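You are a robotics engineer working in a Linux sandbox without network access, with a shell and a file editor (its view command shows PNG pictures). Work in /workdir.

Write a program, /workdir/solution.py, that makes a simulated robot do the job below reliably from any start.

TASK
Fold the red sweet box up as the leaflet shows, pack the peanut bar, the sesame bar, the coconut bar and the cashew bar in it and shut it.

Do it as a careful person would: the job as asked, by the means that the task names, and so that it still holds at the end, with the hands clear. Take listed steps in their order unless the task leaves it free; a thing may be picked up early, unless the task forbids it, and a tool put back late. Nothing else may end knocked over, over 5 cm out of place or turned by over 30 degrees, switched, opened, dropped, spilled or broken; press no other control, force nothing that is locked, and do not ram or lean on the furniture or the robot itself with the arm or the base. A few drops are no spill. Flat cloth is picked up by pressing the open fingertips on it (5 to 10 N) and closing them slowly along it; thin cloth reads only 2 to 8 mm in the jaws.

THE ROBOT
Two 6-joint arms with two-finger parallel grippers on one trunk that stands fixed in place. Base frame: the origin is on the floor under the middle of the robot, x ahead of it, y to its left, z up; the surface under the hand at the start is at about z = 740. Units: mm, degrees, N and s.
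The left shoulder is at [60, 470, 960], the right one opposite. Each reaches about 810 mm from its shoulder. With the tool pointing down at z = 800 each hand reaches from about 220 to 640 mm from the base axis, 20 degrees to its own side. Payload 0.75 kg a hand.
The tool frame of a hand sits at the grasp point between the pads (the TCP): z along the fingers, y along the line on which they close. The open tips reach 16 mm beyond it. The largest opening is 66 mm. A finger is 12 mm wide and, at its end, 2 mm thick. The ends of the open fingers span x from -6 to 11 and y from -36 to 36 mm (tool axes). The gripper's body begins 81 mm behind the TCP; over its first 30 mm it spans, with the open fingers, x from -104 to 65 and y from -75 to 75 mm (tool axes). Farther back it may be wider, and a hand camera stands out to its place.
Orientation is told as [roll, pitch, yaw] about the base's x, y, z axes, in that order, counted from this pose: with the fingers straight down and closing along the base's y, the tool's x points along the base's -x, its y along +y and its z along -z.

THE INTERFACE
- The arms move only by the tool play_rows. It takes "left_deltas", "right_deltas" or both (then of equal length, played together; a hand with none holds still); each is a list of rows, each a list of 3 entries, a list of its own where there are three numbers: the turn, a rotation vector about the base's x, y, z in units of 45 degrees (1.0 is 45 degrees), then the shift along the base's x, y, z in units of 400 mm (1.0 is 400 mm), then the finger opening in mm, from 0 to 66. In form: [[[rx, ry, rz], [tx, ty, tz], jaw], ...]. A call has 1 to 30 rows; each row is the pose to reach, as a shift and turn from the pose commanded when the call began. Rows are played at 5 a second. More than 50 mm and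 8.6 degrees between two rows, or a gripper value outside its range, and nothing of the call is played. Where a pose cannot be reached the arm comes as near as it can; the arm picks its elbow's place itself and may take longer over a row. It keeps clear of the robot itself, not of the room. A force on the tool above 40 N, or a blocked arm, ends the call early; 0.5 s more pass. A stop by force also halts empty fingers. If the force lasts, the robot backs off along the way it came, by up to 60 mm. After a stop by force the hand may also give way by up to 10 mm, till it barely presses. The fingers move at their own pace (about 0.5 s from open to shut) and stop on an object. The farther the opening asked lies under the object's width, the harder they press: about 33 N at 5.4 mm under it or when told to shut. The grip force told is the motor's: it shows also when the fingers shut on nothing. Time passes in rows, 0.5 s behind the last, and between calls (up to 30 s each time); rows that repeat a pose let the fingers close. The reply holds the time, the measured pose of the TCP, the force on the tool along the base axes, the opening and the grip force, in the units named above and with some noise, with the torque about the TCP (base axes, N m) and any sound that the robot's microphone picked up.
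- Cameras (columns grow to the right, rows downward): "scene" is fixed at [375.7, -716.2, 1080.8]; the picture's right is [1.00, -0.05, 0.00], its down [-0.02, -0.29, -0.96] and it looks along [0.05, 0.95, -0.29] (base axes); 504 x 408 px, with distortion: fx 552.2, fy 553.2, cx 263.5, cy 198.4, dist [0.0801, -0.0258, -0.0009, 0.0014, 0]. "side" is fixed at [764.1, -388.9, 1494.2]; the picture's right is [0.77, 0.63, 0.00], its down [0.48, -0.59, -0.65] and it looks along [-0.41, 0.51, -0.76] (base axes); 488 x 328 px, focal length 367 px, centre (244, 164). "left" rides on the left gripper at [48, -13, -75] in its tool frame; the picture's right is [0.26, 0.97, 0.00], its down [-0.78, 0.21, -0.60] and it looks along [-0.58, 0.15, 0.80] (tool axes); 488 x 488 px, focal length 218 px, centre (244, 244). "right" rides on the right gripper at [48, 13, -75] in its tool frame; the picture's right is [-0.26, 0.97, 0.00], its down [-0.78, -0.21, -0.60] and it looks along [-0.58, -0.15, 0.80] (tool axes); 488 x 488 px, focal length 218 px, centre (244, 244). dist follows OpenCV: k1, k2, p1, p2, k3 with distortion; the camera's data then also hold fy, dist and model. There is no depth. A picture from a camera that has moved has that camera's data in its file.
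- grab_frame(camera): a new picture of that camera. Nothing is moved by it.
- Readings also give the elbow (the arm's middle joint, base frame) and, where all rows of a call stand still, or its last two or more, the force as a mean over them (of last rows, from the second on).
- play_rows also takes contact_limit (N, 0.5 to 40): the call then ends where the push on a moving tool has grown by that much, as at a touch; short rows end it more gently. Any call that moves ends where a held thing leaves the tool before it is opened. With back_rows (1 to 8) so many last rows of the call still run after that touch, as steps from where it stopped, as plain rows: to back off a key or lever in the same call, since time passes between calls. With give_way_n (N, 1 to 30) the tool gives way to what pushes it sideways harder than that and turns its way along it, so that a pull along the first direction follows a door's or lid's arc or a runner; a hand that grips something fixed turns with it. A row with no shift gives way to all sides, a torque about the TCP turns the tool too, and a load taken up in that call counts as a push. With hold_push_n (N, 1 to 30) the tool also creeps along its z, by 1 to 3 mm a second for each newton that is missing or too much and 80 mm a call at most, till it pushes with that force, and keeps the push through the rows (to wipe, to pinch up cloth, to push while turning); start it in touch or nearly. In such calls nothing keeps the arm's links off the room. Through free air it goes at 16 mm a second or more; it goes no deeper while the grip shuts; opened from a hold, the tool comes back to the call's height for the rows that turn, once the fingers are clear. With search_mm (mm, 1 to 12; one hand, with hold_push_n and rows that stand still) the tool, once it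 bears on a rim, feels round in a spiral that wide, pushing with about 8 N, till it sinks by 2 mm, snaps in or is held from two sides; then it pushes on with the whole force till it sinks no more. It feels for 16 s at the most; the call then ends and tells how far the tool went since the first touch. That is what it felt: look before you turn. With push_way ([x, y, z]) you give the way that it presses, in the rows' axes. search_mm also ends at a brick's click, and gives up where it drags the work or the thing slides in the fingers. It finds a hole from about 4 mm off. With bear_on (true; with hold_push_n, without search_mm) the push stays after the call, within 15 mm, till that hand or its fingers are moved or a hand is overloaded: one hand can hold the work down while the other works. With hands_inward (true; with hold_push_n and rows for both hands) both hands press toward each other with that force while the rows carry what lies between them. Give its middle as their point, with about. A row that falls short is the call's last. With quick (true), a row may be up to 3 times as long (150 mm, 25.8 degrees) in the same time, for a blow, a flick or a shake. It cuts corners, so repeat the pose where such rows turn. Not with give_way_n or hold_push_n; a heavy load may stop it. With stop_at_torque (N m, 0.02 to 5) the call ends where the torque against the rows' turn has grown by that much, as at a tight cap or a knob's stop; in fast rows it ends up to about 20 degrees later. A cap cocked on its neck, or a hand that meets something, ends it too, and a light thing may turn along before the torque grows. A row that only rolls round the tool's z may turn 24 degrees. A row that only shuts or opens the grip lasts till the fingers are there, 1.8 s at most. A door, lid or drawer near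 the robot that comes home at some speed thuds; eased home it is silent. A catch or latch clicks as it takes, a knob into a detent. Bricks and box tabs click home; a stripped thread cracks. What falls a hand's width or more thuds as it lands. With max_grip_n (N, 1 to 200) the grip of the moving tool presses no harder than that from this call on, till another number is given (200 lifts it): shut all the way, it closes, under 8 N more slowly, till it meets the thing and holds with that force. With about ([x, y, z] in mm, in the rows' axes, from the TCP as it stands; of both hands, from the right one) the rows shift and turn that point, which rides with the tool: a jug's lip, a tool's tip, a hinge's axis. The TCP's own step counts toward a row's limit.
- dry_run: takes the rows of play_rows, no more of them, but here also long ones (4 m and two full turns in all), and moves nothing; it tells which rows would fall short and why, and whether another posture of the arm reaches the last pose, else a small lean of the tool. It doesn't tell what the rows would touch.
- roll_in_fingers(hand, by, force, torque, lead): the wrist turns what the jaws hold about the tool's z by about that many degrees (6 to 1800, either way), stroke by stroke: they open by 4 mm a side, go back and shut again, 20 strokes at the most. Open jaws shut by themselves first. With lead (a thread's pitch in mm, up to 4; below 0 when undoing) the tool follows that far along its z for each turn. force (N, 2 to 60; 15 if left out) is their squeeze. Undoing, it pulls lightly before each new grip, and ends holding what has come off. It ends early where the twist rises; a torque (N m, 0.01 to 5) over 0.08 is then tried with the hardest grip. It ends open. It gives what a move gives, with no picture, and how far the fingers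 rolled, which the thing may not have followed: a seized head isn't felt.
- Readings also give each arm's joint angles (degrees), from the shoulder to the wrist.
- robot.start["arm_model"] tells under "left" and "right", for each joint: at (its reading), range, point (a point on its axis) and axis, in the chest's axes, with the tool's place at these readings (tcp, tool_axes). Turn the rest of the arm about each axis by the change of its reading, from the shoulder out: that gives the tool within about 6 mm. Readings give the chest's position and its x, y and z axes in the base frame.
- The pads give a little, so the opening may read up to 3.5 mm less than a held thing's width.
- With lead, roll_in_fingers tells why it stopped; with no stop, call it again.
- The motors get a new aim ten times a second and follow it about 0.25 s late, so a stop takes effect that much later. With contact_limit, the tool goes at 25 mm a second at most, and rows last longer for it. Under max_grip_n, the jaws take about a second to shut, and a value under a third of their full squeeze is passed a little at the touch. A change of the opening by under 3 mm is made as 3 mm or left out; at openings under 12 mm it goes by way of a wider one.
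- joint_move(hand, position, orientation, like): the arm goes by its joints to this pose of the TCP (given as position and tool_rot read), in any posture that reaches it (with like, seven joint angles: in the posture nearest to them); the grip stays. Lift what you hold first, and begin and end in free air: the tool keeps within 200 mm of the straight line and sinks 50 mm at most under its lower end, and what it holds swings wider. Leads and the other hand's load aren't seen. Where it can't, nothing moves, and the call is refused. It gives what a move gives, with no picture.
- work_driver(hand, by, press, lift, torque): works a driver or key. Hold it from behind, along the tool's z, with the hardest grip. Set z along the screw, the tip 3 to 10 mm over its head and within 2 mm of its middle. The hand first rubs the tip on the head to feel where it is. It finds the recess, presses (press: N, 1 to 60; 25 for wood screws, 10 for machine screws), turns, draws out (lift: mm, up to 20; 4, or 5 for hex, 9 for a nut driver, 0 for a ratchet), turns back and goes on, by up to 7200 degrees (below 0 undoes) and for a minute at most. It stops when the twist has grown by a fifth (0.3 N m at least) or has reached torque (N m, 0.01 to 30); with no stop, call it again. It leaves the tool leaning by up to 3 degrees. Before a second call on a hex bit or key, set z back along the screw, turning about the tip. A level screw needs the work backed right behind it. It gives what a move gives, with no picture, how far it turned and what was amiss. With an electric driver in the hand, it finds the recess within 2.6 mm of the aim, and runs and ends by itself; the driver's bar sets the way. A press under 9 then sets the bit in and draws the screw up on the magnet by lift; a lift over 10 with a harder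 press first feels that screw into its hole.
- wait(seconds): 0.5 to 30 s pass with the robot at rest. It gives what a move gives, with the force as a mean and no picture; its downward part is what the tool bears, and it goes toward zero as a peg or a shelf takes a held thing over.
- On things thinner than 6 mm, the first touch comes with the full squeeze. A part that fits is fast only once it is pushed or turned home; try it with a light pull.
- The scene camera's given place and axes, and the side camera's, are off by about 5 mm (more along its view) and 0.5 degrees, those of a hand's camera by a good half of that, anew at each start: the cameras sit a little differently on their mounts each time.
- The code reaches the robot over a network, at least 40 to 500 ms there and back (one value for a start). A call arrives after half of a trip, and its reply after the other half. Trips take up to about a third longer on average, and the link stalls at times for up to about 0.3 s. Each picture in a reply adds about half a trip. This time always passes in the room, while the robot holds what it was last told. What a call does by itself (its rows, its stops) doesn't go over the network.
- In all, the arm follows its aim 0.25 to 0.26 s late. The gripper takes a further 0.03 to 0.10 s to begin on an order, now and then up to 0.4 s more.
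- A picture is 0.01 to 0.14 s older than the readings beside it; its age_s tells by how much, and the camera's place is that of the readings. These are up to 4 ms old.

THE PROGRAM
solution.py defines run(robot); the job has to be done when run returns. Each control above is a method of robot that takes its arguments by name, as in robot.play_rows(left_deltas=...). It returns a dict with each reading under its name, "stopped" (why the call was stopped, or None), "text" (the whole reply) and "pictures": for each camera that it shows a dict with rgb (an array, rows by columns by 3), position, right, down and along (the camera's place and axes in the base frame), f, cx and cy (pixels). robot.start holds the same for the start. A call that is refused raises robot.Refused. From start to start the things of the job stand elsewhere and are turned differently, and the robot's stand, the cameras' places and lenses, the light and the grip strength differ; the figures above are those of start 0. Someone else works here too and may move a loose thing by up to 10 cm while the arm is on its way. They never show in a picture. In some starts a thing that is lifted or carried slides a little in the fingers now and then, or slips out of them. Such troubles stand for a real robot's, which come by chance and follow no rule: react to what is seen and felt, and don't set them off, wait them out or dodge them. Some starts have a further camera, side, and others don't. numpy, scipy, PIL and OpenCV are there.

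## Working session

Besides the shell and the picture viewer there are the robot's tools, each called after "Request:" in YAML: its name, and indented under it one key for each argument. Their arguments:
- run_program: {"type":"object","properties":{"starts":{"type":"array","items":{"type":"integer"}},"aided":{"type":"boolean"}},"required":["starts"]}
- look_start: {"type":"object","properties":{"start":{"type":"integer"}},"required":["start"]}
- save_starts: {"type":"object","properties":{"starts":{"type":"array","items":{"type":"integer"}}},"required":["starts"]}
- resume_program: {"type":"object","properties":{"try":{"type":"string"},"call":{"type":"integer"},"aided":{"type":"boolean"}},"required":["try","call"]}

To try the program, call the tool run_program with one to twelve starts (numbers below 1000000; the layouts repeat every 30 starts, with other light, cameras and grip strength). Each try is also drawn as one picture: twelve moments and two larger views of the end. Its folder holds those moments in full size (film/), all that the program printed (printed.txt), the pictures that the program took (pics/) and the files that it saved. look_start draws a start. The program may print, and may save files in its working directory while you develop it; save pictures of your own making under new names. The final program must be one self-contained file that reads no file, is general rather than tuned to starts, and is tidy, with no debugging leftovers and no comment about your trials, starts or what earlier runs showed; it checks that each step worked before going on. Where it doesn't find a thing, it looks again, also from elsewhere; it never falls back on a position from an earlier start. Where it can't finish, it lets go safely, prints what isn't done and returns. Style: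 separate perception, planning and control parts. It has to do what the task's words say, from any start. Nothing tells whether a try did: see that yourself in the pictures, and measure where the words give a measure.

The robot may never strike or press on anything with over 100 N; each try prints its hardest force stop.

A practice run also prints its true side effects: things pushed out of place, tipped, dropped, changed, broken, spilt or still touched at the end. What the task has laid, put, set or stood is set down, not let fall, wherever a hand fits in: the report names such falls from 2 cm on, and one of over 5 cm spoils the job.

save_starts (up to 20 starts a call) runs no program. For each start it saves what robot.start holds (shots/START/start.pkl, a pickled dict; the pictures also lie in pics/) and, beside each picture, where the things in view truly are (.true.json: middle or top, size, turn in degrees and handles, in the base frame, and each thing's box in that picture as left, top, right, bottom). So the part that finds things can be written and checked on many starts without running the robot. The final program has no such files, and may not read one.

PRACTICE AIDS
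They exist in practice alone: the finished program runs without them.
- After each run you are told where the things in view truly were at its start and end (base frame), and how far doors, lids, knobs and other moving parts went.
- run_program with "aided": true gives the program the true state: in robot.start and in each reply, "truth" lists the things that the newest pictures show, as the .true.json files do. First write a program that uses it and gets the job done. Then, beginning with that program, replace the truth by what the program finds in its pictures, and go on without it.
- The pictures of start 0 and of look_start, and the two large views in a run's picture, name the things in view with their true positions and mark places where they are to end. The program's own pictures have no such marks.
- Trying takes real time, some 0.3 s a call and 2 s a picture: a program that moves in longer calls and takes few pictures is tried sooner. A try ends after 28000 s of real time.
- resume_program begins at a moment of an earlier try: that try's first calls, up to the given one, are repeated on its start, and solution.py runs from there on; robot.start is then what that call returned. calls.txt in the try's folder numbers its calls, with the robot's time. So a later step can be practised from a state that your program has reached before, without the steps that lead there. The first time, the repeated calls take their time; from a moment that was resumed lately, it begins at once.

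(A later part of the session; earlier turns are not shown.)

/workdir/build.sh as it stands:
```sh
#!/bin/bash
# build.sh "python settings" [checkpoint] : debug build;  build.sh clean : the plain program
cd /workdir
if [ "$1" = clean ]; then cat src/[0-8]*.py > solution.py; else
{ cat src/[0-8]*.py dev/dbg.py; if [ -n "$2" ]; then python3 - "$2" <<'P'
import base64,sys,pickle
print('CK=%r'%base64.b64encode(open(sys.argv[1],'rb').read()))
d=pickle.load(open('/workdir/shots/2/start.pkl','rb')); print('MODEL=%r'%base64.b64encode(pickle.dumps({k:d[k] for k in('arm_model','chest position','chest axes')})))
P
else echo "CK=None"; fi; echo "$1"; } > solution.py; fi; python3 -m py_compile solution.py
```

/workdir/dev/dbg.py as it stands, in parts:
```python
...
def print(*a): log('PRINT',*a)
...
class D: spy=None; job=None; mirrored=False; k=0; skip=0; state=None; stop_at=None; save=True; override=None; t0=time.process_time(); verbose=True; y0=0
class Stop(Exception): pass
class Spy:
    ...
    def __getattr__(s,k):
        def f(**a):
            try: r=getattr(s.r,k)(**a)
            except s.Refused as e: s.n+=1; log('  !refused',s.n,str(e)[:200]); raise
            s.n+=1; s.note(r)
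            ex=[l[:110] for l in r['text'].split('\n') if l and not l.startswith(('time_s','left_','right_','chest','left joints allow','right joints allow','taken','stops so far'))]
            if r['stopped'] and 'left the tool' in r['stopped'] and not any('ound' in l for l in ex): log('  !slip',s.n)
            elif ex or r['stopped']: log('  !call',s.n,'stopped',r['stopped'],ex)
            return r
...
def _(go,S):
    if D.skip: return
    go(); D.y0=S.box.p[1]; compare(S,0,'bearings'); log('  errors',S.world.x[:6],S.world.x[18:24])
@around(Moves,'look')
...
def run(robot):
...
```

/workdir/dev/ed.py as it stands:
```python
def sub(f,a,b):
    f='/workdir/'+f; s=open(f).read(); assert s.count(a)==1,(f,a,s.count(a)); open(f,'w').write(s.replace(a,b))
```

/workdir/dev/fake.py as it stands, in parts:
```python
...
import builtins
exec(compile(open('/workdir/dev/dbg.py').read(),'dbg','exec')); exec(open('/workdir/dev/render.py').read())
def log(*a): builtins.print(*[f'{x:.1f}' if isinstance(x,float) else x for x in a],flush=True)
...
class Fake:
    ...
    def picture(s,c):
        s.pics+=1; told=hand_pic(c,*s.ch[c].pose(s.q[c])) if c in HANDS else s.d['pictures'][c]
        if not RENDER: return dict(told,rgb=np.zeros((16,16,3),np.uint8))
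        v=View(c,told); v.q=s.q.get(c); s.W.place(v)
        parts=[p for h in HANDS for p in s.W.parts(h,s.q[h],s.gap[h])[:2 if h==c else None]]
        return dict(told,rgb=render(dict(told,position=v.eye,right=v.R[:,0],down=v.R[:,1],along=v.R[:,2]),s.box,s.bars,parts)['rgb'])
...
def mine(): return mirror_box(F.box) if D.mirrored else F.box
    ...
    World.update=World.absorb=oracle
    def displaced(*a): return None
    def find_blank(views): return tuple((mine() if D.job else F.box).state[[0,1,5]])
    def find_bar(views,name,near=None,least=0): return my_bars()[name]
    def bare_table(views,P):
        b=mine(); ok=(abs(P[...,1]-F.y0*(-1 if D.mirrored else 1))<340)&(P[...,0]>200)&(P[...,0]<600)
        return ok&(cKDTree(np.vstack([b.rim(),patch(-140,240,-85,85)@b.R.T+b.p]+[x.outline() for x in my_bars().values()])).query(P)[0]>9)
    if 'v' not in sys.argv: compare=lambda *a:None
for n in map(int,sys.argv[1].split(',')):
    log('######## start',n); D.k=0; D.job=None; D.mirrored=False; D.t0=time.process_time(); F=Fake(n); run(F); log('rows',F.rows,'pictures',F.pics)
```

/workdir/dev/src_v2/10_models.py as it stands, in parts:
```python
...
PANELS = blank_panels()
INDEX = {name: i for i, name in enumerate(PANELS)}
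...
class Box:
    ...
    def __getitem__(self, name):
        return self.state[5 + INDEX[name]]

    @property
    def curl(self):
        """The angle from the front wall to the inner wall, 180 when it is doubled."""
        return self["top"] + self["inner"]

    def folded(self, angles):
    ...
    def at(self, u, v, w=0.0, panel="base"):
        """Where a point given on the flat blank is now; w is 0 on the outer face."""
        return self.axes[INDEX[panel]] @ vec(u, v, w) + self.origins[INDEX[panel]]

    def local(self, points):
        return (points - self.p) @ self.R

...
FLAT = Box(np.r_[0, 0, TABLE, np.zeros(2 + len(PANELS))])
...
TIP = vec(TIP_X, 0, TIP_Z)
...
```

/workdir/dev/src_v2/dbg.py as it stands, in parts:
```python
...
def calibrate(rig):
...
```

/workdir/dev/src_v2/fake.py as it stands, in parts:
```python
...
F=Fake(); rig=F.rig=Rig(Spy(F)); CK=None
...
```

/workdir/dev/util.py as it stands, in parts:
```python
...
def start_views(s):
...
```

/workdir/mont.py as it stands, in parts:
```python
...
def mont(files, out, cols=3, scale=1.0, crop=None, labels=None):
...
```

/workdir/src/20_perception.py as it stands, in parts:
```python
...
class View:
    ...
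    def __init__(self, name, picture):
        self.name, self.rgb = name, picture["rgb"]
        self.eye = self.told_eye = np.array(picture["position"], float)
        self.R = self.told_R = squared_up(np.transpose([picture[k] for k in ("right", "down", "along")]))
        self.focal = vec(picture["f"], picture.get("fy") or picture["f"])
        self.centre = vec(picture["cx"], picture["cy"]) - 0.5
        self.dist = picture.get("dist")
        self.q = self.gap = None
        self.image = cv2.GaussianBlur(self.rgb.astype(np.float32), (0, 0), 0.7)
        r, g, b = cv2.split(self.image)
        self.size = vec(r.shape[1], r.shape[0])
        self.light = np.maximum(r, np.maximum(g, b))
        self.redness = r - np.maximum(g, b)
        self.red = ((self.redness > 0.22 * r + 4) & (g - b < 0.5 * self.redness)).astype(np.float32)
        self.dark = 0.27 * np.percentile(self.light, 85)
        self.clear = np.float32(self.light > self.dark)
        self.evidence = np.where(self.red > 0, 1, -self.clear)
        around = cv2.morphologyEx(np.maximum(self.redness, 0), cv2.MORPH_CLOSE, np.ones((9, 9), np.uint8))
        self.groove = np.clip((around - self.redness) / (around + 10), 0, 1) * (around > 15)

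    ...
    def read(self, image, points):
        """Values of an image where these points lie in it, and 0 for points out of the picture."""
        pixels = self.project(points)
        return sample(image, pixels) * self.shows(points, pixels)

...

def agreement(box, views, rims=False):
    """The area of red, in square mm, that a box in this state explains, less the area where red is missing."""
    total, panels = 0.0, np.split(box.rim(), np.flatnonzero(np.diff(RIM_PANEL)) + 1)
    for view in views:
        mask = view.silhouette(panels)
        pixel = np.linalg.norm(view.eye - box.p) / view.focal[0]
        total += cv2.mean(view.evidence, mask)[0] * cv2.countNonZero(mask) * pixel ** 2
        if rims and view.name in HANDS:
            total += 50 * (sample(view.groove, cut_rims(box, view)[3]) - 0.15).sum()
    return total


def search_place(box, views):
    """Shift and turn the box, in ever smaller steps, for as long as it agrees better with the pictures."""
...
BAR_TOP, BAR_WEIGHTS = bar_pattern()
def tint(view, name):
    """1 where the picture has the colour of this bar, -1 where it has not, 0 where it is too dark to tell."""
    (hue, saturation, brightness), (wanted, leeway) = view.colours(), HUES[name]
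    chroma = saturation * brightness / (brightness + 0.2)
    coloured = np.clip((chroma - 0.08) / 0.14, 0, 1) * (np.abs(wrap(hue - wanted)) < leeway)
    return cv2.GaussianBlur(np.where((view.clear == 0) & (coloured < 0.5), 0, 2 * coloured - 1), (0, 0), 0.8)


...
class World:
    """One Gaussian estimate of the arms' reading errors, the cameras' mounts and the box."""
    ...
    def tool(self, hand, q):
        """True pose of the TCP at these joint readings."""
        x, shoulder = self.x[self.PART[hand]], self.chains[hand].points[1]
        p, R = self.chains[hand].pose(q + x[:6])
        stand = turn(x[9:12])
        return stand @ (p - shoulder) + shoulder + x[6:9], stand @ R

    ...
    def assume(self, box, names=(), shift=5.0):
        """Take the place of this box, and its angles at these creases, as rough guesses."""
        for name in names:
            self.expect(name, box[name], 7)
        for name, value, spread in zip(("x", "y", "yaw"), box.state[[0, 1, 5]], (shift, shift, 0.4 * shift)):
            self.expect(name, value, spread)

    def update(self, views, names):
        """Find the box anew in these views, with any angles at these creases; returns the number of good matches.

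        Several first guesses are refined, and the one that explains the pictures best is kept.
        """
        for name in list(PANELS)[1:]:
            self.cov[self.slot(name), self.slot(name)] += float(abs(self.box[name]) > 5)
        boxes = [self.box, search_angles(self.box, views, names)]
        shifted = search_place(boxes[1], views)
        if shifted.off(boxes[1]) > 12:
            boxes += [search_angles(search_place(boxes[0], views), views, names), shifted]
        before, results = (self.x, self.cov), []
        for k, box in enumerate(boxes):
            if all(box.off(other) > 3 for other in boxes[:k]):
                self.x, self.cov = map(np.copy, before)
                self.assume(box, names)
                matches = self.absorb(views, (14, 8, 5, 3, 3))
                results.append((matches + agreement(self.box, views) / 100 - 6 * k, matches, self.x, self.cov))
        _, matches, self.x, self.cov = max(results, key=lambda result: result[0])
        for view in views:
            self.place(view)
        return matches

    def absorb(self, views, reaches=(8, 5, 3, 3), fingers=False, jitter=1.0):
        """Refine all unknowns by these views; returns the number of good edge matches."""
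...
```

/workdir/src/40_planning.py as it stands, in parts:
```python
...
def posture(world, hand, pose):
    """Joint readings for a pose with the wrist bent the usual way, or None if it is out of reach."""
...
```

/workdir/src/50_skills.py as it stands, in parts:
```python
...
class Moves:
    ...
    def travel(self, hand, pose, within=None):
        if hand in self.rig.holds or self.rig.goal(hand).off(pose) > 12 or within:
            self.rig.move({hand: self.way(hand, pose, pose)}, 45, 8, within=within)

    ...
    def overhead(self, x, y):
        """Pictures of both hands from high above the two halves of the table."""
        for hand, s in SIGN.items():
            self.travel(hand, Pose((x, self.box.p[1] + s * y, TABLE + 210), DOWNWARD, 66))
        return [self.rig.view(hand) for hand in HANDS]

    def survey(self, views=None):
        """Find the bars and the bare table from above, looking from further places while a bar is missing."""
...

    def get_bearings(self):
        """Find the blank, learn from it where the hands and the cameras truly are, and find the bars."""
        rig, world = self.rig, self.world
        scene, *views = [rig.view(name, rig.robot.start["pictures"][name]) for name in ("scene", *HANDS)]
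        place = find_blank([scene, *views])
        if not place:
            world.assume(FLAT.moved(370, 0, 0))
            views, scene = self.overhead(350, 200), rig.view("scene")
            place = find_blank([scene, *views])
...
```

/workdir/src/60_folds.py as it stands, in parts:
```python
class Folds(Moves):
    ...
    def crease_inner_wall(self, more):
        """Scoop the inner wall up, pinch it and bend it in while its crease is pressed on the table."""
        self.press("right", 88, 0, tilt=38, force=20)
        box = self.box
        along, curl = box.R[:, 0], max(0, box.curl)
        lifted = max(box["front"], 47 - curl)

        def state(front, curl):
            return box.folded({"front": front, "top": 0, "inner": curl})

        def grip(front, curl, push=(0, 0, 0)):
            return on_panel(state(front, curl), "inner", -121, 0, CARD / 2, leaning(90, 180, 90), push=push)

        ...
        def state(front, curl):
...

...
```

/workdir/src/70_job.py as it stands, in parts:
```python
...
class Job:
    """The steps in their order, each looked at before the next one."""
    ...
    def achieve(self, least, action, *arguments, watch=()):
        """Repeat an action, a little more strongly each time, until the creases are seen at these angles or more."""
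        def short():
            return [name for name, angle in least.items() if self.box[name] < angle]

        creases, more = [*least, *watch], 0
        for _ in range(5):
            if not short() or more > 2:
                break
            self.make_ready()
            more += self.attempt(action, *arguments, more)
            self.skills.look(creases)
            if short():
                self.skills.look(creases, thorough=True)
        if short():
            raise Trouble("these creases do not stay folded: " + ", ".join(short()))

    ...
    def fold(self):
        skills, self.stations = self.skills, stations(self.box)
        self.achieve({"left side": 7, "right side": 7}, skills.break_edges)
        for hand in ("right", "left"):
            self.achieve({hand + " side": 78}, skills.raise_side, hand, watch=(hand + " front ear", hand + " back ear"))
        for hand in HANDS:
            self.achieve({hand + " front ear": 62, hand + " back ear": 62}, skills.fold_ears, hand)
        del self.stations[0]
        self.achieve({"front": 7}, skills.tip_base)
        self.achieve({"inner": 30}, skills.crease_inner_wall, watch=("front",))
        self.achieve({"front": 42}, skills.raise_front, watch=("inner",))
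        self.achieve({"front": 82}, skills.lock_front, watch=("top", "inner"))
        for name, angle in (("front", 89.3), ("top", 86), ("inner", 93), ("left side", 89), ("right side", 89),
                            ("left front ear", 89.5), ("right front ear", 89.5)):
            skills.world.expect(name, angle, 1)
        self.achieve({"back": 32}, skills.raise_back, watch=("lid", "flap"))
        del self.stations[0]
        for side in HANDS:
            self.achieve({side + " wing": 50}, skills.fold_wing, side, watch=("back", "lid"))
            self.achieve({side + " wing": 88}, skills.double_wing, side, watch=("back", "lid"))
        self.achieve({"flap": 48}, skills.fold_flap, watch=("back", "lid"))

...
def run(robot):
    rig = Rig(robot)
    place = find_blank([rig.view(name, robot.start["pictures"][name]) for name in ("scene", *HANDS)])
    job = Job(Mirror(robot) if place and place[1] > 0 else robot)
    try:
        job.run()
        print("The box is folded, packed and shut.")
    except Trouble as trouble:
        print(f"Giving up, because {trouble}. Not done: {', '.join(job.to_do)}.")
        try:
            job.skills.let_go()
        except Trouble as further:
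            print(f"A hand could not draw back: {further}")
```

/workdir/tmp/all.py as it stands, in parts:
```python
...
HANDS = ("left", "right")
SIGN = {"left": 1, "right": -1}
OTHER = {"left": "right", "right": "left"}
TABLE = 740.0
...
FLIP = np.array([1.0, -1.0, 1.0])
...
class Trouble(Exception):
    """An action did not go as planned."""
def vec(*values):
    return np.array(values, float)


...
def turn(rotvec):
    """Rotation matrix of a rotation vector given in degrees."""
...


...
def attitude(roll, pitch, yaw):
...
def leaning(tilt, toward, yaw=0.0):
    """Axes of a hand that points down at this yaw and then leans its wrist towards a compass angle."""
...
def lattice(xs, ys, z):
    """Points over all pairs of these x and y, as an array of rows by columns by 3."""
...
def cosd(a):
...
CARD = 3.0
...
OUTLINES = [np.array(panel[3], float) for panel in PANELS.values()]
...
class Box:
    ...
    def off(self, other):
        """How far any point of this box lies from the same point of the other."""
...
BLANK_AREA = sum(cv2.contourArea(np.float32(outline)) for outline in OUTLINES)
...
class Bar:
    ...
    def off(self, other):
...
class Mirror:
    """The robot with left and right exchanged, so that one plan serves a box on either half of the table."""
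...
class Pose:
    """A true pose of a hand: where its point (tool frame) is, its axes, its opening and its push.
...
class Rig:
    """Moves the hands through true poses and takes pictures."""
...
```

```bash
cd /workdir; cut -c1-200 tmp/r2.txt | grep -v '===' | sed -n '3,9p;22,40p'; rm -f tmp/*.png; cat > tmp/q.py <<'EOF'
import sys; sys.argv=['','','render']; src=open('/workdir/dev/fake.py').read().split('for n in map(int')[0]; exec(src)
_fb=find_bar; ims=[]
def find_bar(views,name,near=None,least=.4):
    b=_fb(views,name,near,least)
    if name=='peanut bar':
        t=F.bars[name]; log(D.spy.n,[v.name for v in views],b and b.p,t.p,[round(float(v.read(tint(v,name),BAR_TOP@b.R.T+b.p)@BAR_WEIGHTS),2) for v in views])
        ims.extend([v.rgb for v in views if v.name=='left'][:1])
        if D.spy.n>36: mont(ims,'/workdir/tmp/a.png',3); raise Stop()
    return b
D.k=0; F=Fake(2); run(F); log(F.W.x[:18],D.job.skills.world.x[:18])
EOF
python3 tmp/q.py | cut -c1-250
```

```text
25 survey {'pean': (485, -381, 740, 82), 'sesa': (327, -417, 740, 83), 'coco': (300, 79, 740, 50), 'cash': (525, 115, 740, 19)}
25 bearings  box(362,-148,37)/(363,-148,37)
  errors [-0.8  1.  -0.1  0.5 -2.4  6.5] [-1.2 -0.5 -0.9  1.6  1.9 -1.3]
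25 >> park coconut bar
   laid coconut bar [ 240.5 -192.3  740.4] 150 in box [ 106.9 -345.5    0.4]
44 look m881  box(362,-148,37)/(363,-148,37)
44 >> park cashew bar
167 >> fold_ears right 0
201 look m1014  ls:88/87 lfe:79/78 lbe:79/78 rs:87/87 rfe:80/80 rbe:81/80 box(338,-42,-0)/(338,-42,-0) sesa?
201 >> carry [376.  25. -83.]
215 look m1004  ls:88/87 lfe:78/78 lbe:78/78 rs:91/87 rfe:80/80 rbe:81/80 box(376,25,-83)/(376,25,-83) pean?
215 >> tip_base 0
234 look m860  front:17/17 ls:88/87 lfe:78/78 lbe:78/78 rs:91/87 rfe:81/80 rbe:81/80 box(376,25,-83)/(376,25,-83) pean?
234 >> crease_inner_wall 0
PRINT Trouble in crease_inner_wall: the box has been moved
242 look m720  front:18/17 ls:88/87 lfe:78/78 lbe:78/78 rs:91/87 rfe:81/80 rbe:81/80 box(376,25,-83)/(376,25,-83) pean?
251 look+ m1033  front:18/17 ls:88/87 lfe:79/78 lbe:78/78 rs:90/87 rfe:81/80 rbe:81/80 box(375,25,-83)/(376,25,-83)
251 >> crease_inner_wall 0
PRINT Trouble in crease_inner_wall: the box has been moved
259 look m724  front:18/17 ls:88/87 lfe:78/78 lbe:78/78 rs:88/87 rfe:81/80 rbe:81/80 box(376,25,-83)/(376,25,-83) pean?
268 look+ m1042  front:18/17 ls:88/87 lfe:79/78 lbe:79/78 rs:87/87 rfe:80/80 rbe:80/80 box(375,25,-83)/(376,25,-83)
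268 >> crease_inner_wall 0
PRINT Trouble in crease_inner_wall: the box has been moved
276 look m734  front:18/17 ls:88/87 lfe:78/78 lbe:78/78 rs:87/87 rfe:80/80 rbe:80/80 box(376,25,-83)/(376,25,-83) pean?
285 look+ m1035  front:18/17 ls:88/87 lfe:79/78 lbe:79/78 rs:87/87 rfe:80/80 rbe:80/80 box(375,25,-83)/(376,25,-83)
285 >> crease_inner_wall 0
mirrored False
25 ['left', 'right', 'scene', 'left', 'right', 'scene'] [340.4 247.9 740. ] [338. 253. 740.] [-0.1, 0.0, 0.8, -0.05, 0.0, 0.79]
25 survey {'pean': (340, 247, 740, 75), 'sesa': (491, 204, 740, 84), 'coco': (282, -266, 740, 61), 'cash': (377, -290, 740, 51)}
25 bearings  box(379,-25,-1)/(377,-21,-1)
  errors [ 1.4  1.1  0.5 -1.5 -1.3  1.2] [-0.4 -0.8  0.7  0.4  0.6  1. ]
=== 1 break_edges  n=25 t=41 cpu=7
25 >> park peanut bar
28 ['left', 'scene'] [337.9 249.9 740. ] [338. 253. 740.] [-0.06, 0.69]
PRINT Trouble in park: the fingers missed the peanut bar
   ? call 31 ['let_go', 'leave']  left {'bar': -3}
40 ['left', 'right', 'left', 'right', 'scene'] [317.5 210.1 740. ] [338. 253. 740.] [0.69, 0.0, 0.1, 0.0, -0.08]
STOPPED as planned
END n=40 t=73 cpu=10
[ 0.2 -0.4 -0.3 -6.2  2.9  3.1 -0.7  1.7  0.6 -0.1  0.3 -0.1 -0.9 -2.1  1.2 -0.   0.1 -0.2] [ 1.4  1.1  0.5 -1.5 -1.3  1.2  0.1  1.   2.7  0.1  0.1 -0.1 -1.8 -2.3 -0.2 -0.1  0.6 -0. ]
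```

View /workdir/tmp/a.png

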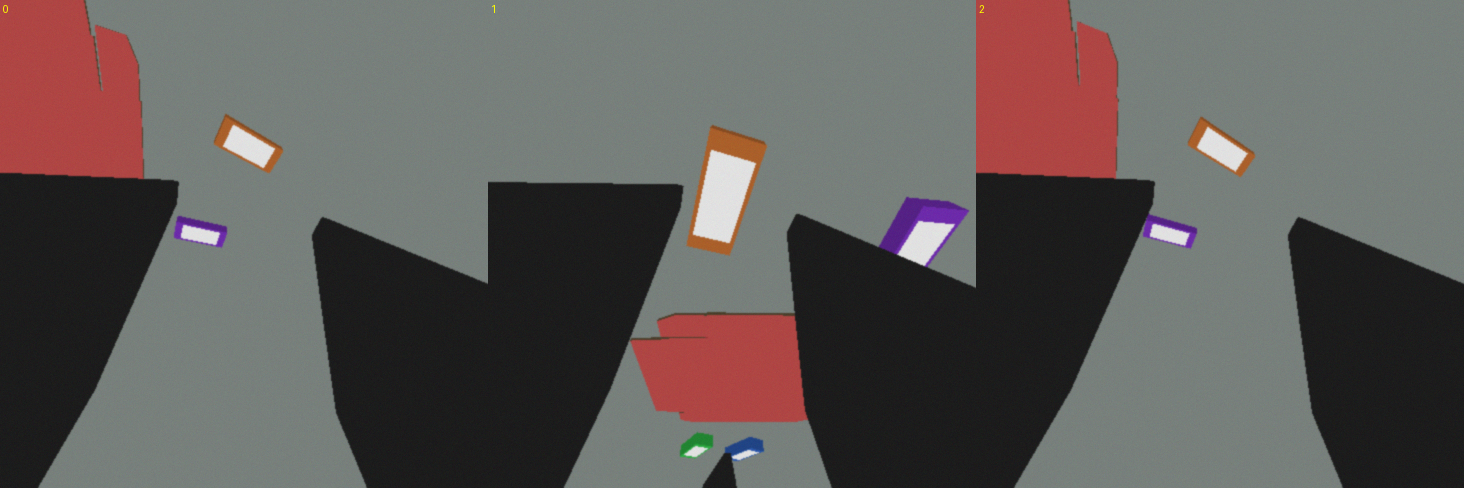

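```bash
cd /workdir && python3 - <<'EOF'
exec(open('dev/ed.py').read())
sub('src/20_perception.py','''        pixel = np.linalg.norm(view.eye - box.p) / view.focal[0]
        total += cv2.mean(view.evidence, mask)[0] * cv2.countNonZero(mask) * pixel ** 2
''','''        total += cv2.mean(view.evidence, mask)[0] * cv2.countNonZero(mask) * view.pixel ** 2
''')
sub('src/20_perception.py','''        self.dist = picture.get("dist")
''','''        self.dist = picture.get("dist")
        self.pixel = np.linalg.norm(self.eye - vec(370, 0, TABLE)) / self.focal[0]
''')
sub('src/20_perception.py','''    def update(self, views, names):
''','''    def align(self, hand, views):
        """Search coarsely for the errors of a wrist's three readings that lay the box on the red in its views."""
        wrist, box = self.x[self.PART[hand]][3:6], self.box
        views = [view for view in views if view.name == hand]

        def worth(errors):
            wrist[:] = errors
            for view in views:
                self.place(view)
            return agreement(box, views) - 10 * errors @ errors

        steps, best = np.mgrid[-1:2, -1:2, -1:2].reshape(3, -1).T, np.zeros(3)
        for step in (5, 3, 3, 2, 1):
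            best = max(best + step * steps, key=worth)
        worth(best)

    def update(self, views, names):
''')
s=open('src/50_skills.py').read()
a=s.index('    def get_bearings(self):')
s=s[:a]+'''    def from_the_sides(self, shift, roll, pitch, yaw):
        """Pictures of both hands from leaning poses on either side of the blank."""
        middle = vec(np.clip(self.box.p[0], 360, 400), self.box.p[1], TABLE)
        for hand, s in SIGN.items():
            self.travel(hand, Pose(middle + vec(1, s, 1) * shift, attitude(-s * roll, pitch, s * yaw), 66))
        return [self.rig.view(hand) for hand in HANDS]

    def still_there(self):
        """Whether the fixed camera shows the flat blank where it was; if not, note where it is."""
        scene = self.rig.view("scene")
        moved = displaced(self.box, [scene])
        if moved:
            self.world.assume(moved, shift=10)
            self.world.absorb([scene], (12, 8, 5, 3))
        return not moved

    def get_bearings(self):
        """Find the blank, learn from it where the hands and the cameras truly are, and find the bars."""
        rig, world = self.rig, self.world
        scene, *views = [rig.view(name, rig.robot.start["pictures"][name]) for name in ("scene", *HANDS)]
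        place = find_blank([scene, *views])
        if not place:
            world.assume(FLAT.moved(370, 0, 0))
            views, scene = self.overhead(350, 200), rig.view("scene")
            place = find_blank([scene, *views])
        if not place:
            raise Trouble("the flat red box is not to be seen")
        world.assume(FLAT.moved(*place), shift=15)
        world.absorb([scene], (10, 6, 3))
        for _ in range(3):
            views += self.overhead(300, 230) + self.overhead(430, 230) + self.from_the_sides((-20, 150, 130), 40, 0, 0)
            if self.still_there():
                break
            views = []
        else:
            raise Trouble("the box does not lie still")
        for hand in HANDS:
            world.align(hand, views)
        world.absorb(views, (24, 16, 10, 6, 3, 3), fingers=True)
        for pose in (((-30, 130, 90), 20, -15, -35), ((-20, 150, 60), 45, 10, 25)):
            closer = self.from_the_sides(*pose)
            self.still_there()
            world.absorb(closer, (16, 10, 6, 3, 3), fingers=True)
        self.survey(views + [rig.view("scene")])


'''
open('src/50_skills.py','w').write(s)
sub('src/10_models.py','''        return self.state[5 + INDEX[name]]

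    @property
    def curl(self):
        """The angle from the front wall to the inner wall, 180 when it is doubled."""
        return self["top"] + self["inner"]
''','''        """A crease's angle; "curl" is that from the front wall to the inner wall, 180 when it is doubled."""
        return self["top"] + self["inner"] if name == "curl" else self.state[5 + INDEX[name]]
''')
import re
for f in ('src/60_folds.py',):
    s=open(f).read(); s=s.replace('box.curl','box["curl"]'); open(f,'w').write(s)
s=open('dev/dbg.py').read().replace('B.curl',"B['curl']"); open('dev/dbg.py','w').write(s)
sub('src/70_job.py','creases, more = [*least, *watch], 0','creases, more = [name for name in (*least, *watch) if name in PANELS], 0')
sub('src/70_job.py','self.achieve({"inner": 30}, skills.crease_inner_wall, watch=("front",))','self.achieve({"curl": 45}, skills.crease_inner_wall, watch=("front", "inner"))')
sub('dev/fake.py','*0.9','*float(os.environ.get("ERR",1))')
sub('dev/dbg.py',"log('  errors',S.world.x[:6],S.world.x[18:24])","log('  errors',S.world.x[:6],S.world.x[18:24]); D.calibrated(S)")
sub('dev/dbg.py',"y0=0","y0=0; calibrated=lambda S:None")
sub('dev/fake.py','if not RENDER:\n    def oracle','''def calibrated(S):
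    out=[]
    for h in HANDS:
        H=OTHER[h] if D.mirrored else h; f=FLIP if D.mirrored else 1
        for P in (Pose(S.box.at(0,0,0),leaning(40,SIGN[h]*90)),Pose(S.box.at(0,SIGN[h]*100,20),leaning(0,0,90))):
            q=posture(S.world,h,P)
            if q is not None: p,R=F.W.tool(H,q); out.append(np.round(mine().local(f*(p+R@TIP))-S.box.local(P.at),1))
    log('  tip errors',*out)
D.calibrated=calibrated
if not RENDER:
    def oracle''')
EOF
export OMP_NUM_THREADS=1 OPENBLAS_NUM_THREADS=1
(ERR=1.3 python3 dev/fake.py 0,2,4,6,8,10,12,14 render stop=1 > tmp/r1.txt 2>&1 & ERR=1.3 python3 dev/fake.py 1,3,5,7,9,23,24,27 render stop=1 > tmp/r2.txt 2>&1; wait); cat tmp/r1.txt tmp/r2.txt | grep -E 'bearings|tip err|Error|PRINT|\?' | cut -c1-200; grep END tmp/r1.txt | head -2
```

```text
24 bearings  box(490,-145,157)/(386,-110,-20) pean!9mm,-4deg,tiltNone sesa!12mm,5deg,tiltNone coco!7mm,2deg,tiltNone cash!9mm,1deg,tiltNone
  tip errors [97.1  3.6  7.9]
24 bearings  box(379,-24,-1)/(377,-21,-1)
  tip errors [0.5 0.4 1.1] [0.4 0.2 1. ] [ 0.1 -0.9  0.3] [ 0.1 -0.6  0.7]
24 bearings  box(351,-32,-38)/(352,-31,-38)
  tip errors [-0.5 -0.   1. ] [-0.3 -0.2  0.8] [ 0.8 -0.3  0.5] [ 0.9 -0.4  0.5]
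24 bearings  box(341,-92,28)/(343,-89,28)
  tip errors [-0.1  1.2 -0.1] [-0.5  0.8  0. ] [-2.   0.6 -1.5] [-1.7  0.6 -1.1]
24 bearings  box(445,-18,-118)/(410,-86,67) pean!31mm,-6deg,tiltNone sesa!43mm,-4deg,tiltNone coco!21mm,-3deg,tiltNone cash!17mm,-3deg,tiltNone
  tip errors [102.9 -12.2   1. ] [ 76.9 -45.5  14.3] [ 94.7 174.5  10.3]
24 bearings  box(434,-50,114)/(436,-52,114)
  tip errors [0.7 0.4 0.7] [-0.1  1.   0.3]
24 bearings  box(352,-53,16)/(350,-50,16)
  tip errors [0.7 0.4 0.7] [0.6 0.3 0.9] [-0.1 -1.1  0.6] [-0.  -0.8  1.1]
24 bearings  box(288,-33,8)/(289,-32,8)
  tip errors [-0.6  0.4  1.1] [-0.7  0.1  1.1] [ 0.2 -0.6  1. ] [ 0.2 -0.5  1. ]
24 bearings  box(367,-98,10)/(362,-93,11) sesa!6mm,-1deg,tiltNone coco!9mm,-1deg,tiltNone cash!10mm,-1deg,tiltNone
  tip errors [-0.1  0.5  1.3] [-0.2  0.2  0.8] [-0.7 -0.6  0.2] [-0.6 -0.3  0.4]
24 bearings  box(363,-84,2)/(356,-85,2) pean!9mm,1deg,tiltNone sesa!9mm,1deg,tiltNone coco!7mm,0deg,tiltNone cash!7mm,0deg,tiltNone
  tip errors [0.3 0.5 0.6] [0.3 0.4 0.8] [ 0.2 -0.2  2.3] [ 0.1 -0.2  2. ]
24 bearings  box(340,-27,28)/(339,-26,28)
  tip errors [ 1.  -0.2  1.1] [ 1.  -0.   0.9] [-0.3 -0.1  1.1] [-0.2  0.1  1. ]
24 bearings  box(359,-119,19)/(360,-121,19)
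  tip errors [ 0.4 -0.2  0.4] [ 0.1 -0.2  0. ] [-0.7  0.1  0. ] [-0.5  0.2 -0.1]
24 bearings  box(361,-148,37)/(363,-148,37)
  tip errors [0.3 1.5 0. ] [0.1 1.3 0.3] [-0.8 -0.6 -1. ] [-0.8 -0.5 -0.7]
24 bearings  box(373,-11,153)/(302,6,-31) pean!32mm,5deg,tiltNone sesa!21mm,6deg,tiltNone coco!22mm,-4deg,tiltNone cash!27mm,3deg,tiltNone
  tip errors [50.1  4.2  1.1] [82.6  8.4  4. ]
24 bearings  box(301,-133,34)/(305,-132,34)
  tip errors [ 1.1 -0.4  0.2] [ 0.8 -0.4  0.2] [-0.1  0.4 -0.7] [-0.1  0.4 -0.5]
24 bearings  box(348,-10,7)/(348,-10,7)
  tip errors [-0.5  0.4  0.6] [-0.6  0.1  0.4] [ 0.8 -0.2  1.6] [ 0.6 -0.   1.4]
END n=24 t=40 cpu=7
END n=24 t=40 cpu=6
```

```bash
cd /workdir && python3 - <<'EOF'
exec(open('dev/ed.py').read())
s=open('src/20_perception.py').read()
a=s.index('def find_blank(views):'); b=s.index('def agreement(')
s=s[:a]+'''def find_blank(views):
    """The flat blank, by matching its shape to the red on the table: the best fit and the best one end for end.

    The list is empty if no blank is seen.
    """
    cell, half, fits = 5.0, 60, []
    table = lattice(np.arange(-100, 900, cell), np.arange(-700, 700, cell), TABLE + CARD)
    votes = np.float32(sum(view.read(view.evidence, table) * (0.3 if view.name in HANDS else 1) for view in views))
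    for yaw in range(-180, 180, 3):
        shape = np.zeros((2 * half + 1, 2 * half + 1), np.uint8)
        for outline in OUTLINES:
            corners = outline @ turn((0, 0, yaw))[:2, :2].T / cell + half
            cv2.fillConvexPoly(shape, np.int32(corners * 16), 1, shift=4)
        pattern = 2.0 * shape - cv2.dilate(shape, np.ones((7, 7), np.uint8))
        pattern[cv2.erode(shape, np.ones((9, 9), np.uint8)) > 0] = 0.3
        score = cv2.filter2D(votes, -1, np.float32(pattern), borderType=cv2.BORDER_CONSTANT)
        k = np.unravel_index(score.argmax(), score.shape)
        fits.append((score[k], *table[k][:2], yaw))
    best = max(fits)
    blanks = [FLAT.moved(*fit[1:]) for fit in (best, max(fit for fit in fits if cosd(fit[3] - best[3]) < 0))]
    return blanks if agreement(blanks[0], views) > 0.25 * BLANK_AREA else []


'''+s[b:]
open('src/20_perception.py','w').write(s)
sub('src/20_perception.py','''    def align(self, hand, views):
''','''    def calibrate(self, blanks, scene, views):
        """Learn all errors from views of the flat blank, starting from the one of these blanks that fits best."""
        before, results = (self.x, self.cov), []
        for blank in blanks:
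            self.x, self.cov = map(np.copy, before)
            self.assume(blank, shift=15)
            self.absorb([scene], (10, 6, 3))
            for hand in HANDS:
                self.align(hand, views)
            results.append((self.absorb(views, (24, 16, 10, 6, 3, 3), fingers=True), self.x, self.cov))
        _, self.x, self.cov = max(results, key=lambda result: result[0])

    def align(self, hand, views):
''')
s=open('src/50_skills.py').read()
a=s.index('    def still_there(self):')
s=s[:a]+'''    def get_bearings(self):
        """Find the blank, learn from it where the hands and the cameras truly are, and find the bars."""
        rig, world = self.rig, self.world
        scene, *views = [rig.view(name, rig.robot.start["pictures"][name]) for name in ("scene", *HANDS)]
        for _ in range(4):
            blanks = find_blank([scene, *views])
            world.assume(search_place(blanks[0], [scene]) if blanks else FLAT.moved(370, 0, 0))
            views += self.overhead(300, 230) + self.overhead(430, 230) + self.from_the_sides((-20, 150, 130), 40, 0, 0)
            scene = rig.view("scene")
            if blanks and not displaced(self.box, [scene]):
                break
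            views = [] if blanks else views
        else:
            raise Trouble("the flat red box is not to be seen lying still")
        world.calibrate(blanks, scene, views)
        for pose in (((-30, 130, 90), 20, -15, -35), ((-20, 150, 60), 45, 10, 25)):
            closer, scene = self.from_the_sides(*pose), rig.view("scene")
            if displaced(self.box, [scene, *closer]):
                world.update([scene, *closer], [])
            world.absorb(closer, (16, 10, 6, 3, 3), fingers=True)
        self.survey(views + [scene])


'''
open('src/50_skills.py','w').write(s)
sub('src/70_job.py','''    place = find_blank([rig.view(name, robot.start["pictures"][name]) for name in ("scene", *HANDS)])
    job = Job(Mirror(robot) if place and place[1] > 0 else robot)
''','''    blanks = find_blank([rig.view(name, robot.start["pictures"][name]) for name in ("scene", *HANDS)])
    job = Job(Mirror(robot) if blanks and blanks[0].p[1] > 0 else robot)
''')
sub('dev/fake.py','return tuple((mine() if D.job else F.box).state[[0,1,5]])','return [mine() if D.job else F.box]')
sub('dev/fake.py',"    def displaced(*a): return None\n","    def displaced(*a): return None\n    def search_place(b,v): return b\n    World.align=lambda *a:None\n")
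EOF
export OMP_NUM_THREADS=1 OPENBLAS_NUM_THREADS=1
(ERR=1.3 python3 dev/fake.py 0,8,23 render stop=1 > tmp/r1.txt 2>&1 ; python3 dev/fake.py 9 render > tmp/r3.txt 2>&1) & 
python3 - <<'EOF'
exec(open('/workdir/dev/util.py').read())
out=[]
for s in range(40):
    d,ch,vs,T=start_views(s); rig=Rig(type('R',(),{'start':d})); V=[rig.view(n,d['pictures'][n]) for n in ('scene',*HANDS)]
    b=find_blank(V); t=T['red sweet box']; c=FLAT.moved(t['centre'][0]-3,t['centre'][1],t['yaw']+90)
    out.append(f"{s}:{b[0].off(c):.0f}" if b else f'{s}:none')
print(*out)
EOF
python3 dev/fake.py 2 render > tmp/r2.txt 2>&1; wait;  cat tmp/r1.txt | grep -E 'bearings|tip err|Error|PRINT|\?' | cut -c1-200; grep -hE 'PRINT|END|!|Error|look\+|laid' tmp/r2.txt tmp/r3.txt | cut -c1-230
```

```text
0:10 1:20 2:7 3:20 4:9 5:13 6:16 7:14 8:18 9:12 10:10 11:19 12:5 13:23 14:9 15:2 16:16 17:24 18:4 19:15 20:6 21:4 22:11 23:24 24:14 25:12 26:13 27:12 28:19 29:21 30:20 31:20 32:17 33:30 34:11 35:17 36:14 37:14 38:19 39:31
23 bearings  box(384,-107,-20)/(386,-110,-20)
  tip errors [-0.7  0.3  0.5] [-0.6  0.1  0.4] [ 0.5 -0.8  1.7] [ 0.3 -0.6  1.5]
23 bearings  box(411,-87,67)/(410,-86,67)
  tip errors [ 0.5 -0.2  1.2] [ 0.5 -0.3  0.9] [-0.8  0.5  0.2] [-1.1  0.9  0. ]
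23 bearings  box(301,8,-31)/(302,6,-31)
  tip errors [-1.3  0.3  0.3] [-1.1  0.2  0.4] [ 0.2 -0.6  0.5] [-0.2 -0.2  0.7]
   laid peanut bar [317.6 274.9 740. ] -150 in box [-64.5 294.8  -0. ]
   laid coconut bar [ 278.7 -262.6  740. ] -30 in box [ -94.1 -243.2    0. ]
   laid cashew bar [ 383.7 -326.1  740.1] 0 in box [  12.1 -304.9    0.1]
332 look m761  front:89/89 top:54/86 inner:93/93! ls:90/87 lfe:82/79 lbe:80/80 rs:91/87 rfe:79/76 rbe:78/78 box(377,23,-83)/(376,25,-83)
352 look m555  front:89/89 top:86/86 inner:93/93 back:46/47 lid:6/6 flap:5/0 ls:90/87 lfe:90/79! lbe:80/80 rs:90/87 rfe:90/76! rbe:78/78 box(378,24,-83)/(376,25,-83)
367 look m630  front:89/89 top:86/86 inner:93/93 back:47/47 lid:5/6 flap:4/0 ls:90/87 lfe:90/79! lbe:81/80 rs:91/87 rfe:90/76! rbe:78/78 box(341,-12,-83)/(340,-10,-83) cash?
382 look m459  front:89/89 top:86/86 inner:93/93 back:46/47 lid:5/6 flap:4/0 ls:90/87 lfe:90/79! lbe:81/80 lw:68/68 rs:91/87 rfe:90/76! rbe:78/78 box(341,-12,-83)/(340,-10,-83) cash?
394 look m420  front:89/89 top:86/86 inner:93/93 back:47/47 lid:5/6 flap:4/0 ls:90/87 lfe:90/79! lbe:80/80 lw:101/95 rs:91/87 rfe:90/76! rbe:78/78 box(341,-12,-83)/(340,-10,-83) cash?
404 look m456  front:88/89 top:86/86 inner:93/93 back:47/47 lid:4/6 flap:4/0 ls:90/87 lfe:90/79! lbe:80/80 lw:101/95 rs:91/87 rfe:90/76! rbe:78/78 rw:74/69 box(341,-12,-83)/(340,-10,-83) cash?
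416 look m519  front:89/89 top:86/86 inner:93/93 back:46/47 lid:5/6 flap:4/0 ls:90/87 lfe:90/79! lbe:80/80 lw:101/95 rs:89/87 rfe:90/76! rbe:78/78 rw:96/95 box(341,-11,-83)/(340,-10,-83) cash?
436 look m712  front:88/89 top:86/86 inner:93/93 back:35/39 lid:11/6 flap:62/59 ls:90/87 lfe:90/79! lbe:80/80 lw:100/95 rs:88/87 rfe:90/76! rbe:78/78 rw:96/95 box(341,-12,-83)/(340,-10,-83)
   laid peanut bar [401.4  -4.6 743.3] -83 in box [ 2.1 61.6  3.3]
453 look m640  front:88/89 top:86/86 inner:93/93 back:36/39 lid:9/6 flap:61/59 ls:91/87 lfe:90/79! lbe:80/80 lw:102/95! rs:88/87 rfe:90/76! rbe:78/78 rw:95/95 box(341,-12,-83)/(340,-10,-83) cash?
   laid sesame bar [280.1 -19.6 743. ] 97 in box [  2.3 -60.6   3. ]
470 look m609  front:88/89 top:85/86 inner:93/93 back:37/39 lid:8/6 flap:60/59 ls:90/87 lfe:90/79! lbe:79/80 lw:102/95! rs:90/87 rfe:90/76! rbe:77/78 rw:95/95 box(341,-13,-83)/(340,-10,-83) cash?
   laid coconut bar [358.9  -9.9 740.7] -83 in box [ 2.2 18.7  0.7]
487 look m619  front:89/89 top:85/86 inner:93/93 back:37/39 lid:9/6 flap:60/59 ls:91/87 lfe:90/79! lbe:79/80 lw:103/95! rs:90/87 rfe:90/76! rbe:76/78 rw:95/95 box(341,-12,-83)/(340,-10,-83) cash?
   laid cashew bar [320.1 -14.2 742.7] 97 in box [  1.7 -20.2   2.7]
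504 look m608  front:88/89 top:85/86 inner:93/93 back:37/39 lid:9/6 flap:60/59 ls:90/87 lfe:90/79! lbe:80/80 lw:104/95! rs:90/87 rfe:90/76! rbe:76/78 rw:95/95 box(341,-12,-83)/(340,-10,-83)
517 look m408  front:88/89 top:85/86 inner:93/93 back:91/90 lid:52/54 flap:60/59 ls:90/87 lfe:90/79! lbe:80/80 lw:104/95! rs:91/87 rfe:90/76! rbe:76/78 rw:95/95 box(341,-12,-83)/(340,-10,-83) sesa!7mm,-0deg,tiltNone
542 look m513  front:89/89 top:85/86 inner:93/93 back:90/90 lid:88/90 flap:89/89 ls:90/87 lfe:90/79! lbe:83/80 lw:104/95! rs:89/87 rfe:90/76! rbe:79/78 rw:95/95 box(341,-12,-83)/(340,-10,-83) sesa!7mm,-0deg,tiltNone pean? sesa? co
PRINT The box is folded, packed and shut.
END n=542 t=1165 cpu=90
   laid coconut bar [ 240.8 -192.1  740.4] 150 in box [ 107.1 -345.1    0.4]
   laid cashew bar [ 544.5 -128.2  740.3] -150 in box [ 311.2 -111.3    0.3]
296 look m430  front:88/90 top:62/57 inner:124/120! ls:89/87 lfe:78/77 lbe:78/79 rs:91/87 rfe:84/82 rbe:82/81 box(376,25,-83)/(376,25,-83) pean?
316 look m705  front:89/89 top:57/86 inner:93/93! ls:90/87 lfe:80/77 lbe:79/79 rs:91/87 rfe:84/82 rbe:81/81 box(375,25,-83)/(376,25,-83) pean?
336 look m558  front:89/89 top:86/86 inner:93/93 back:48/49 lid:8/7 flap:4/0 ls:88/87 lfe:89/77! lbe:79/79 rs:90/87 rfe:90/82! rbe:81/81 box(376,26,-83)/(376,25,-83) pean? sesa?
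351 look m640  front:88/89 top:86/86 inner:93/93 back:49/49 lid:7/7 flap:4/0 ls:90/87 lfe:89/77! lbe:79/79 rs:90/87 rfe:90/82! rbe:81/81 box(340,-9,-83)/(340,-10,-83) pean?
366 look m406  front:88/89 top:86/86 inner:93/93 back:49/49 lid:7/7 flap:3/0 ls:90/87 lfe:89/77! lbe:79/79 lw:90/67! rs:90/87 rfe:90/82! rbe:81/81 box(339,-9,-83)/(340,-10,-83) pean?
376 look m470  front:88/89 top:86/86 inner:93/93 back:50/49 lid:6/7 flap:2/0 ls:90/87 lfe:89/77! lbe:78/79 lw:90/67! rs:89/87 rfe:90/82! rbe:81/81 rw:73/68 box(339,-10,-83)/(340,-10,-83) pean?
388 look m444  front:88/89 top:86/86 inner:93/93 back:49/49 lid:7/7 flap:2/0 ls:89/87 lfe:89/77! lbe:79/79 lw:90/67! rs:89/87 rfe:89/82! rbe:81/81 rw:99/95 box(339,-9,-83)/(340,-10,-83) pean?
408 look m619  front:88/89 top:86/86 inner:93/93 back:45/45 lid:7/7 flap:61/57 ls:90/87 lfe:89/77! lbe:78/79 lw:88/67! rs:88/87 rfe:89/82! rbe:81/81 rw:99/95 box(339,-10,-83)/(340,-10,-83) pean?
   laid peanut bar [401.2   4.2 743.1] 83 in box [  1.7 -61.5   3.1]
425 look m571  front:89/89 top:86/86 inner:93/93 back:45/45 lid:6/7 flap:61/57 ls:91/87 lfe:89/77! lbe:77/79 lw:86/67! rs:89/87 rfe:89/82! rbe:81/81 rw:99/95 box(339,-10,-83)/(340,-10,-83) sesa?
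   laid sesame bar [280.   19.1 743.1] -97 in box [ 1.7 60.6  3.1]
442 look m581  front:89/89 top:86/86 inner:93/93 back:45/45 lid:7/7 flap:60/57 ls:90/87 lfe:89/77! lbe:76/79 lw:83/67! rs:90/87 rfe:89/82! rbe:80/81 rw:100/95 box(340,-10,-83)/(340,-10,-83)
   laid coconut bar [360.4   8.7 743.1] 83 in box [  1.2 -20.4   3.1]
459 look m614  front:88/89 top:83/86 inner:93/93 back:45/45 lid:6/7 flap:62/57 ls:91/87 lfe:89/77! lbe:77/79 lw:80/67! rs:90/87 rfe:89/82! rbe:80/81 rw:100/95 box(339,-10,-83)/(340,-10,-83)
   laid cashew bar [320.7  15.7 742.8] -97 in box [ 3.3 19.8  2.8]
476 look m601  front:89/89 top:83/86 inner:93/93 back:45/45 lid:7/7 flap:61/57 ls:91/87 lfe:89/77! lbe:77/79 lw:76/67! rs:90/87 rfe:89/82! rbe:80/81 rw:99/95 box(340,-11,-83)/(340,-10,-83)
489 look m365  front:89/89 top:83/86 inner:93/93 back:90/90 lid:54/53 flap:58/57 ls:91/87 lfe:89/77! lbe:77/79 lw:75/67! rs:90/87 rfe:89/82! rbe:80/81 rw:100/95 box(340,-10,-83)/(340,-10,-83)
514 look m547  front:89/89 top:83/86 inner:93/93 back:90/90 lid:88/90 flap:89/89 ls:91/87 lfe:89/77! lbe:81/79 lw:75/67! rs:90/87 rfe:89/82! rbe:81/81 rw:100/95 box(339,-10,-83)/(340,-10,-83) pean? sesa? coco? cash?
PRINT The box is folded, packed and shut.
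END n=514 t=1122 cpu=90
```

```bash
cd /workdir && python3 - <<'EOF'
exec(open('dev/ed.py').read())
sub('src/70_job.py','''            if not short() or more > 2:
                break
''','''            if more > 2 or (more and not short()):
                break
''')
sub('src/70_job.py','''        if short():
            raise Trouble("these creases do not stay folded: " + ", ".join(short()))
''','''        if short() or not more:
            raise Trouble("these creases do not stay folded: " + ", ".join(least))
''')
sub('dev/dbg.py',"            try: r=getattr(s.r,k)(**a)\n","            if s.t>D.limit: raise Stop()\n            try: r=getattr(s.r,k)(**a)\n")
sub('dev/dbg.py',"y0=0;","y0=0; limit=1e9;")
EOF
python3 dev/fake.py 3 | tail -3; cp -r src dev/src_v3; ./build.sh "D.override=9; D.verbose=2; D.limit=1900"
```

```text
PRINT The box is folded, packed and shut.
END n=545 t=1184 cpu=25
rows 3388 pictures 194
```

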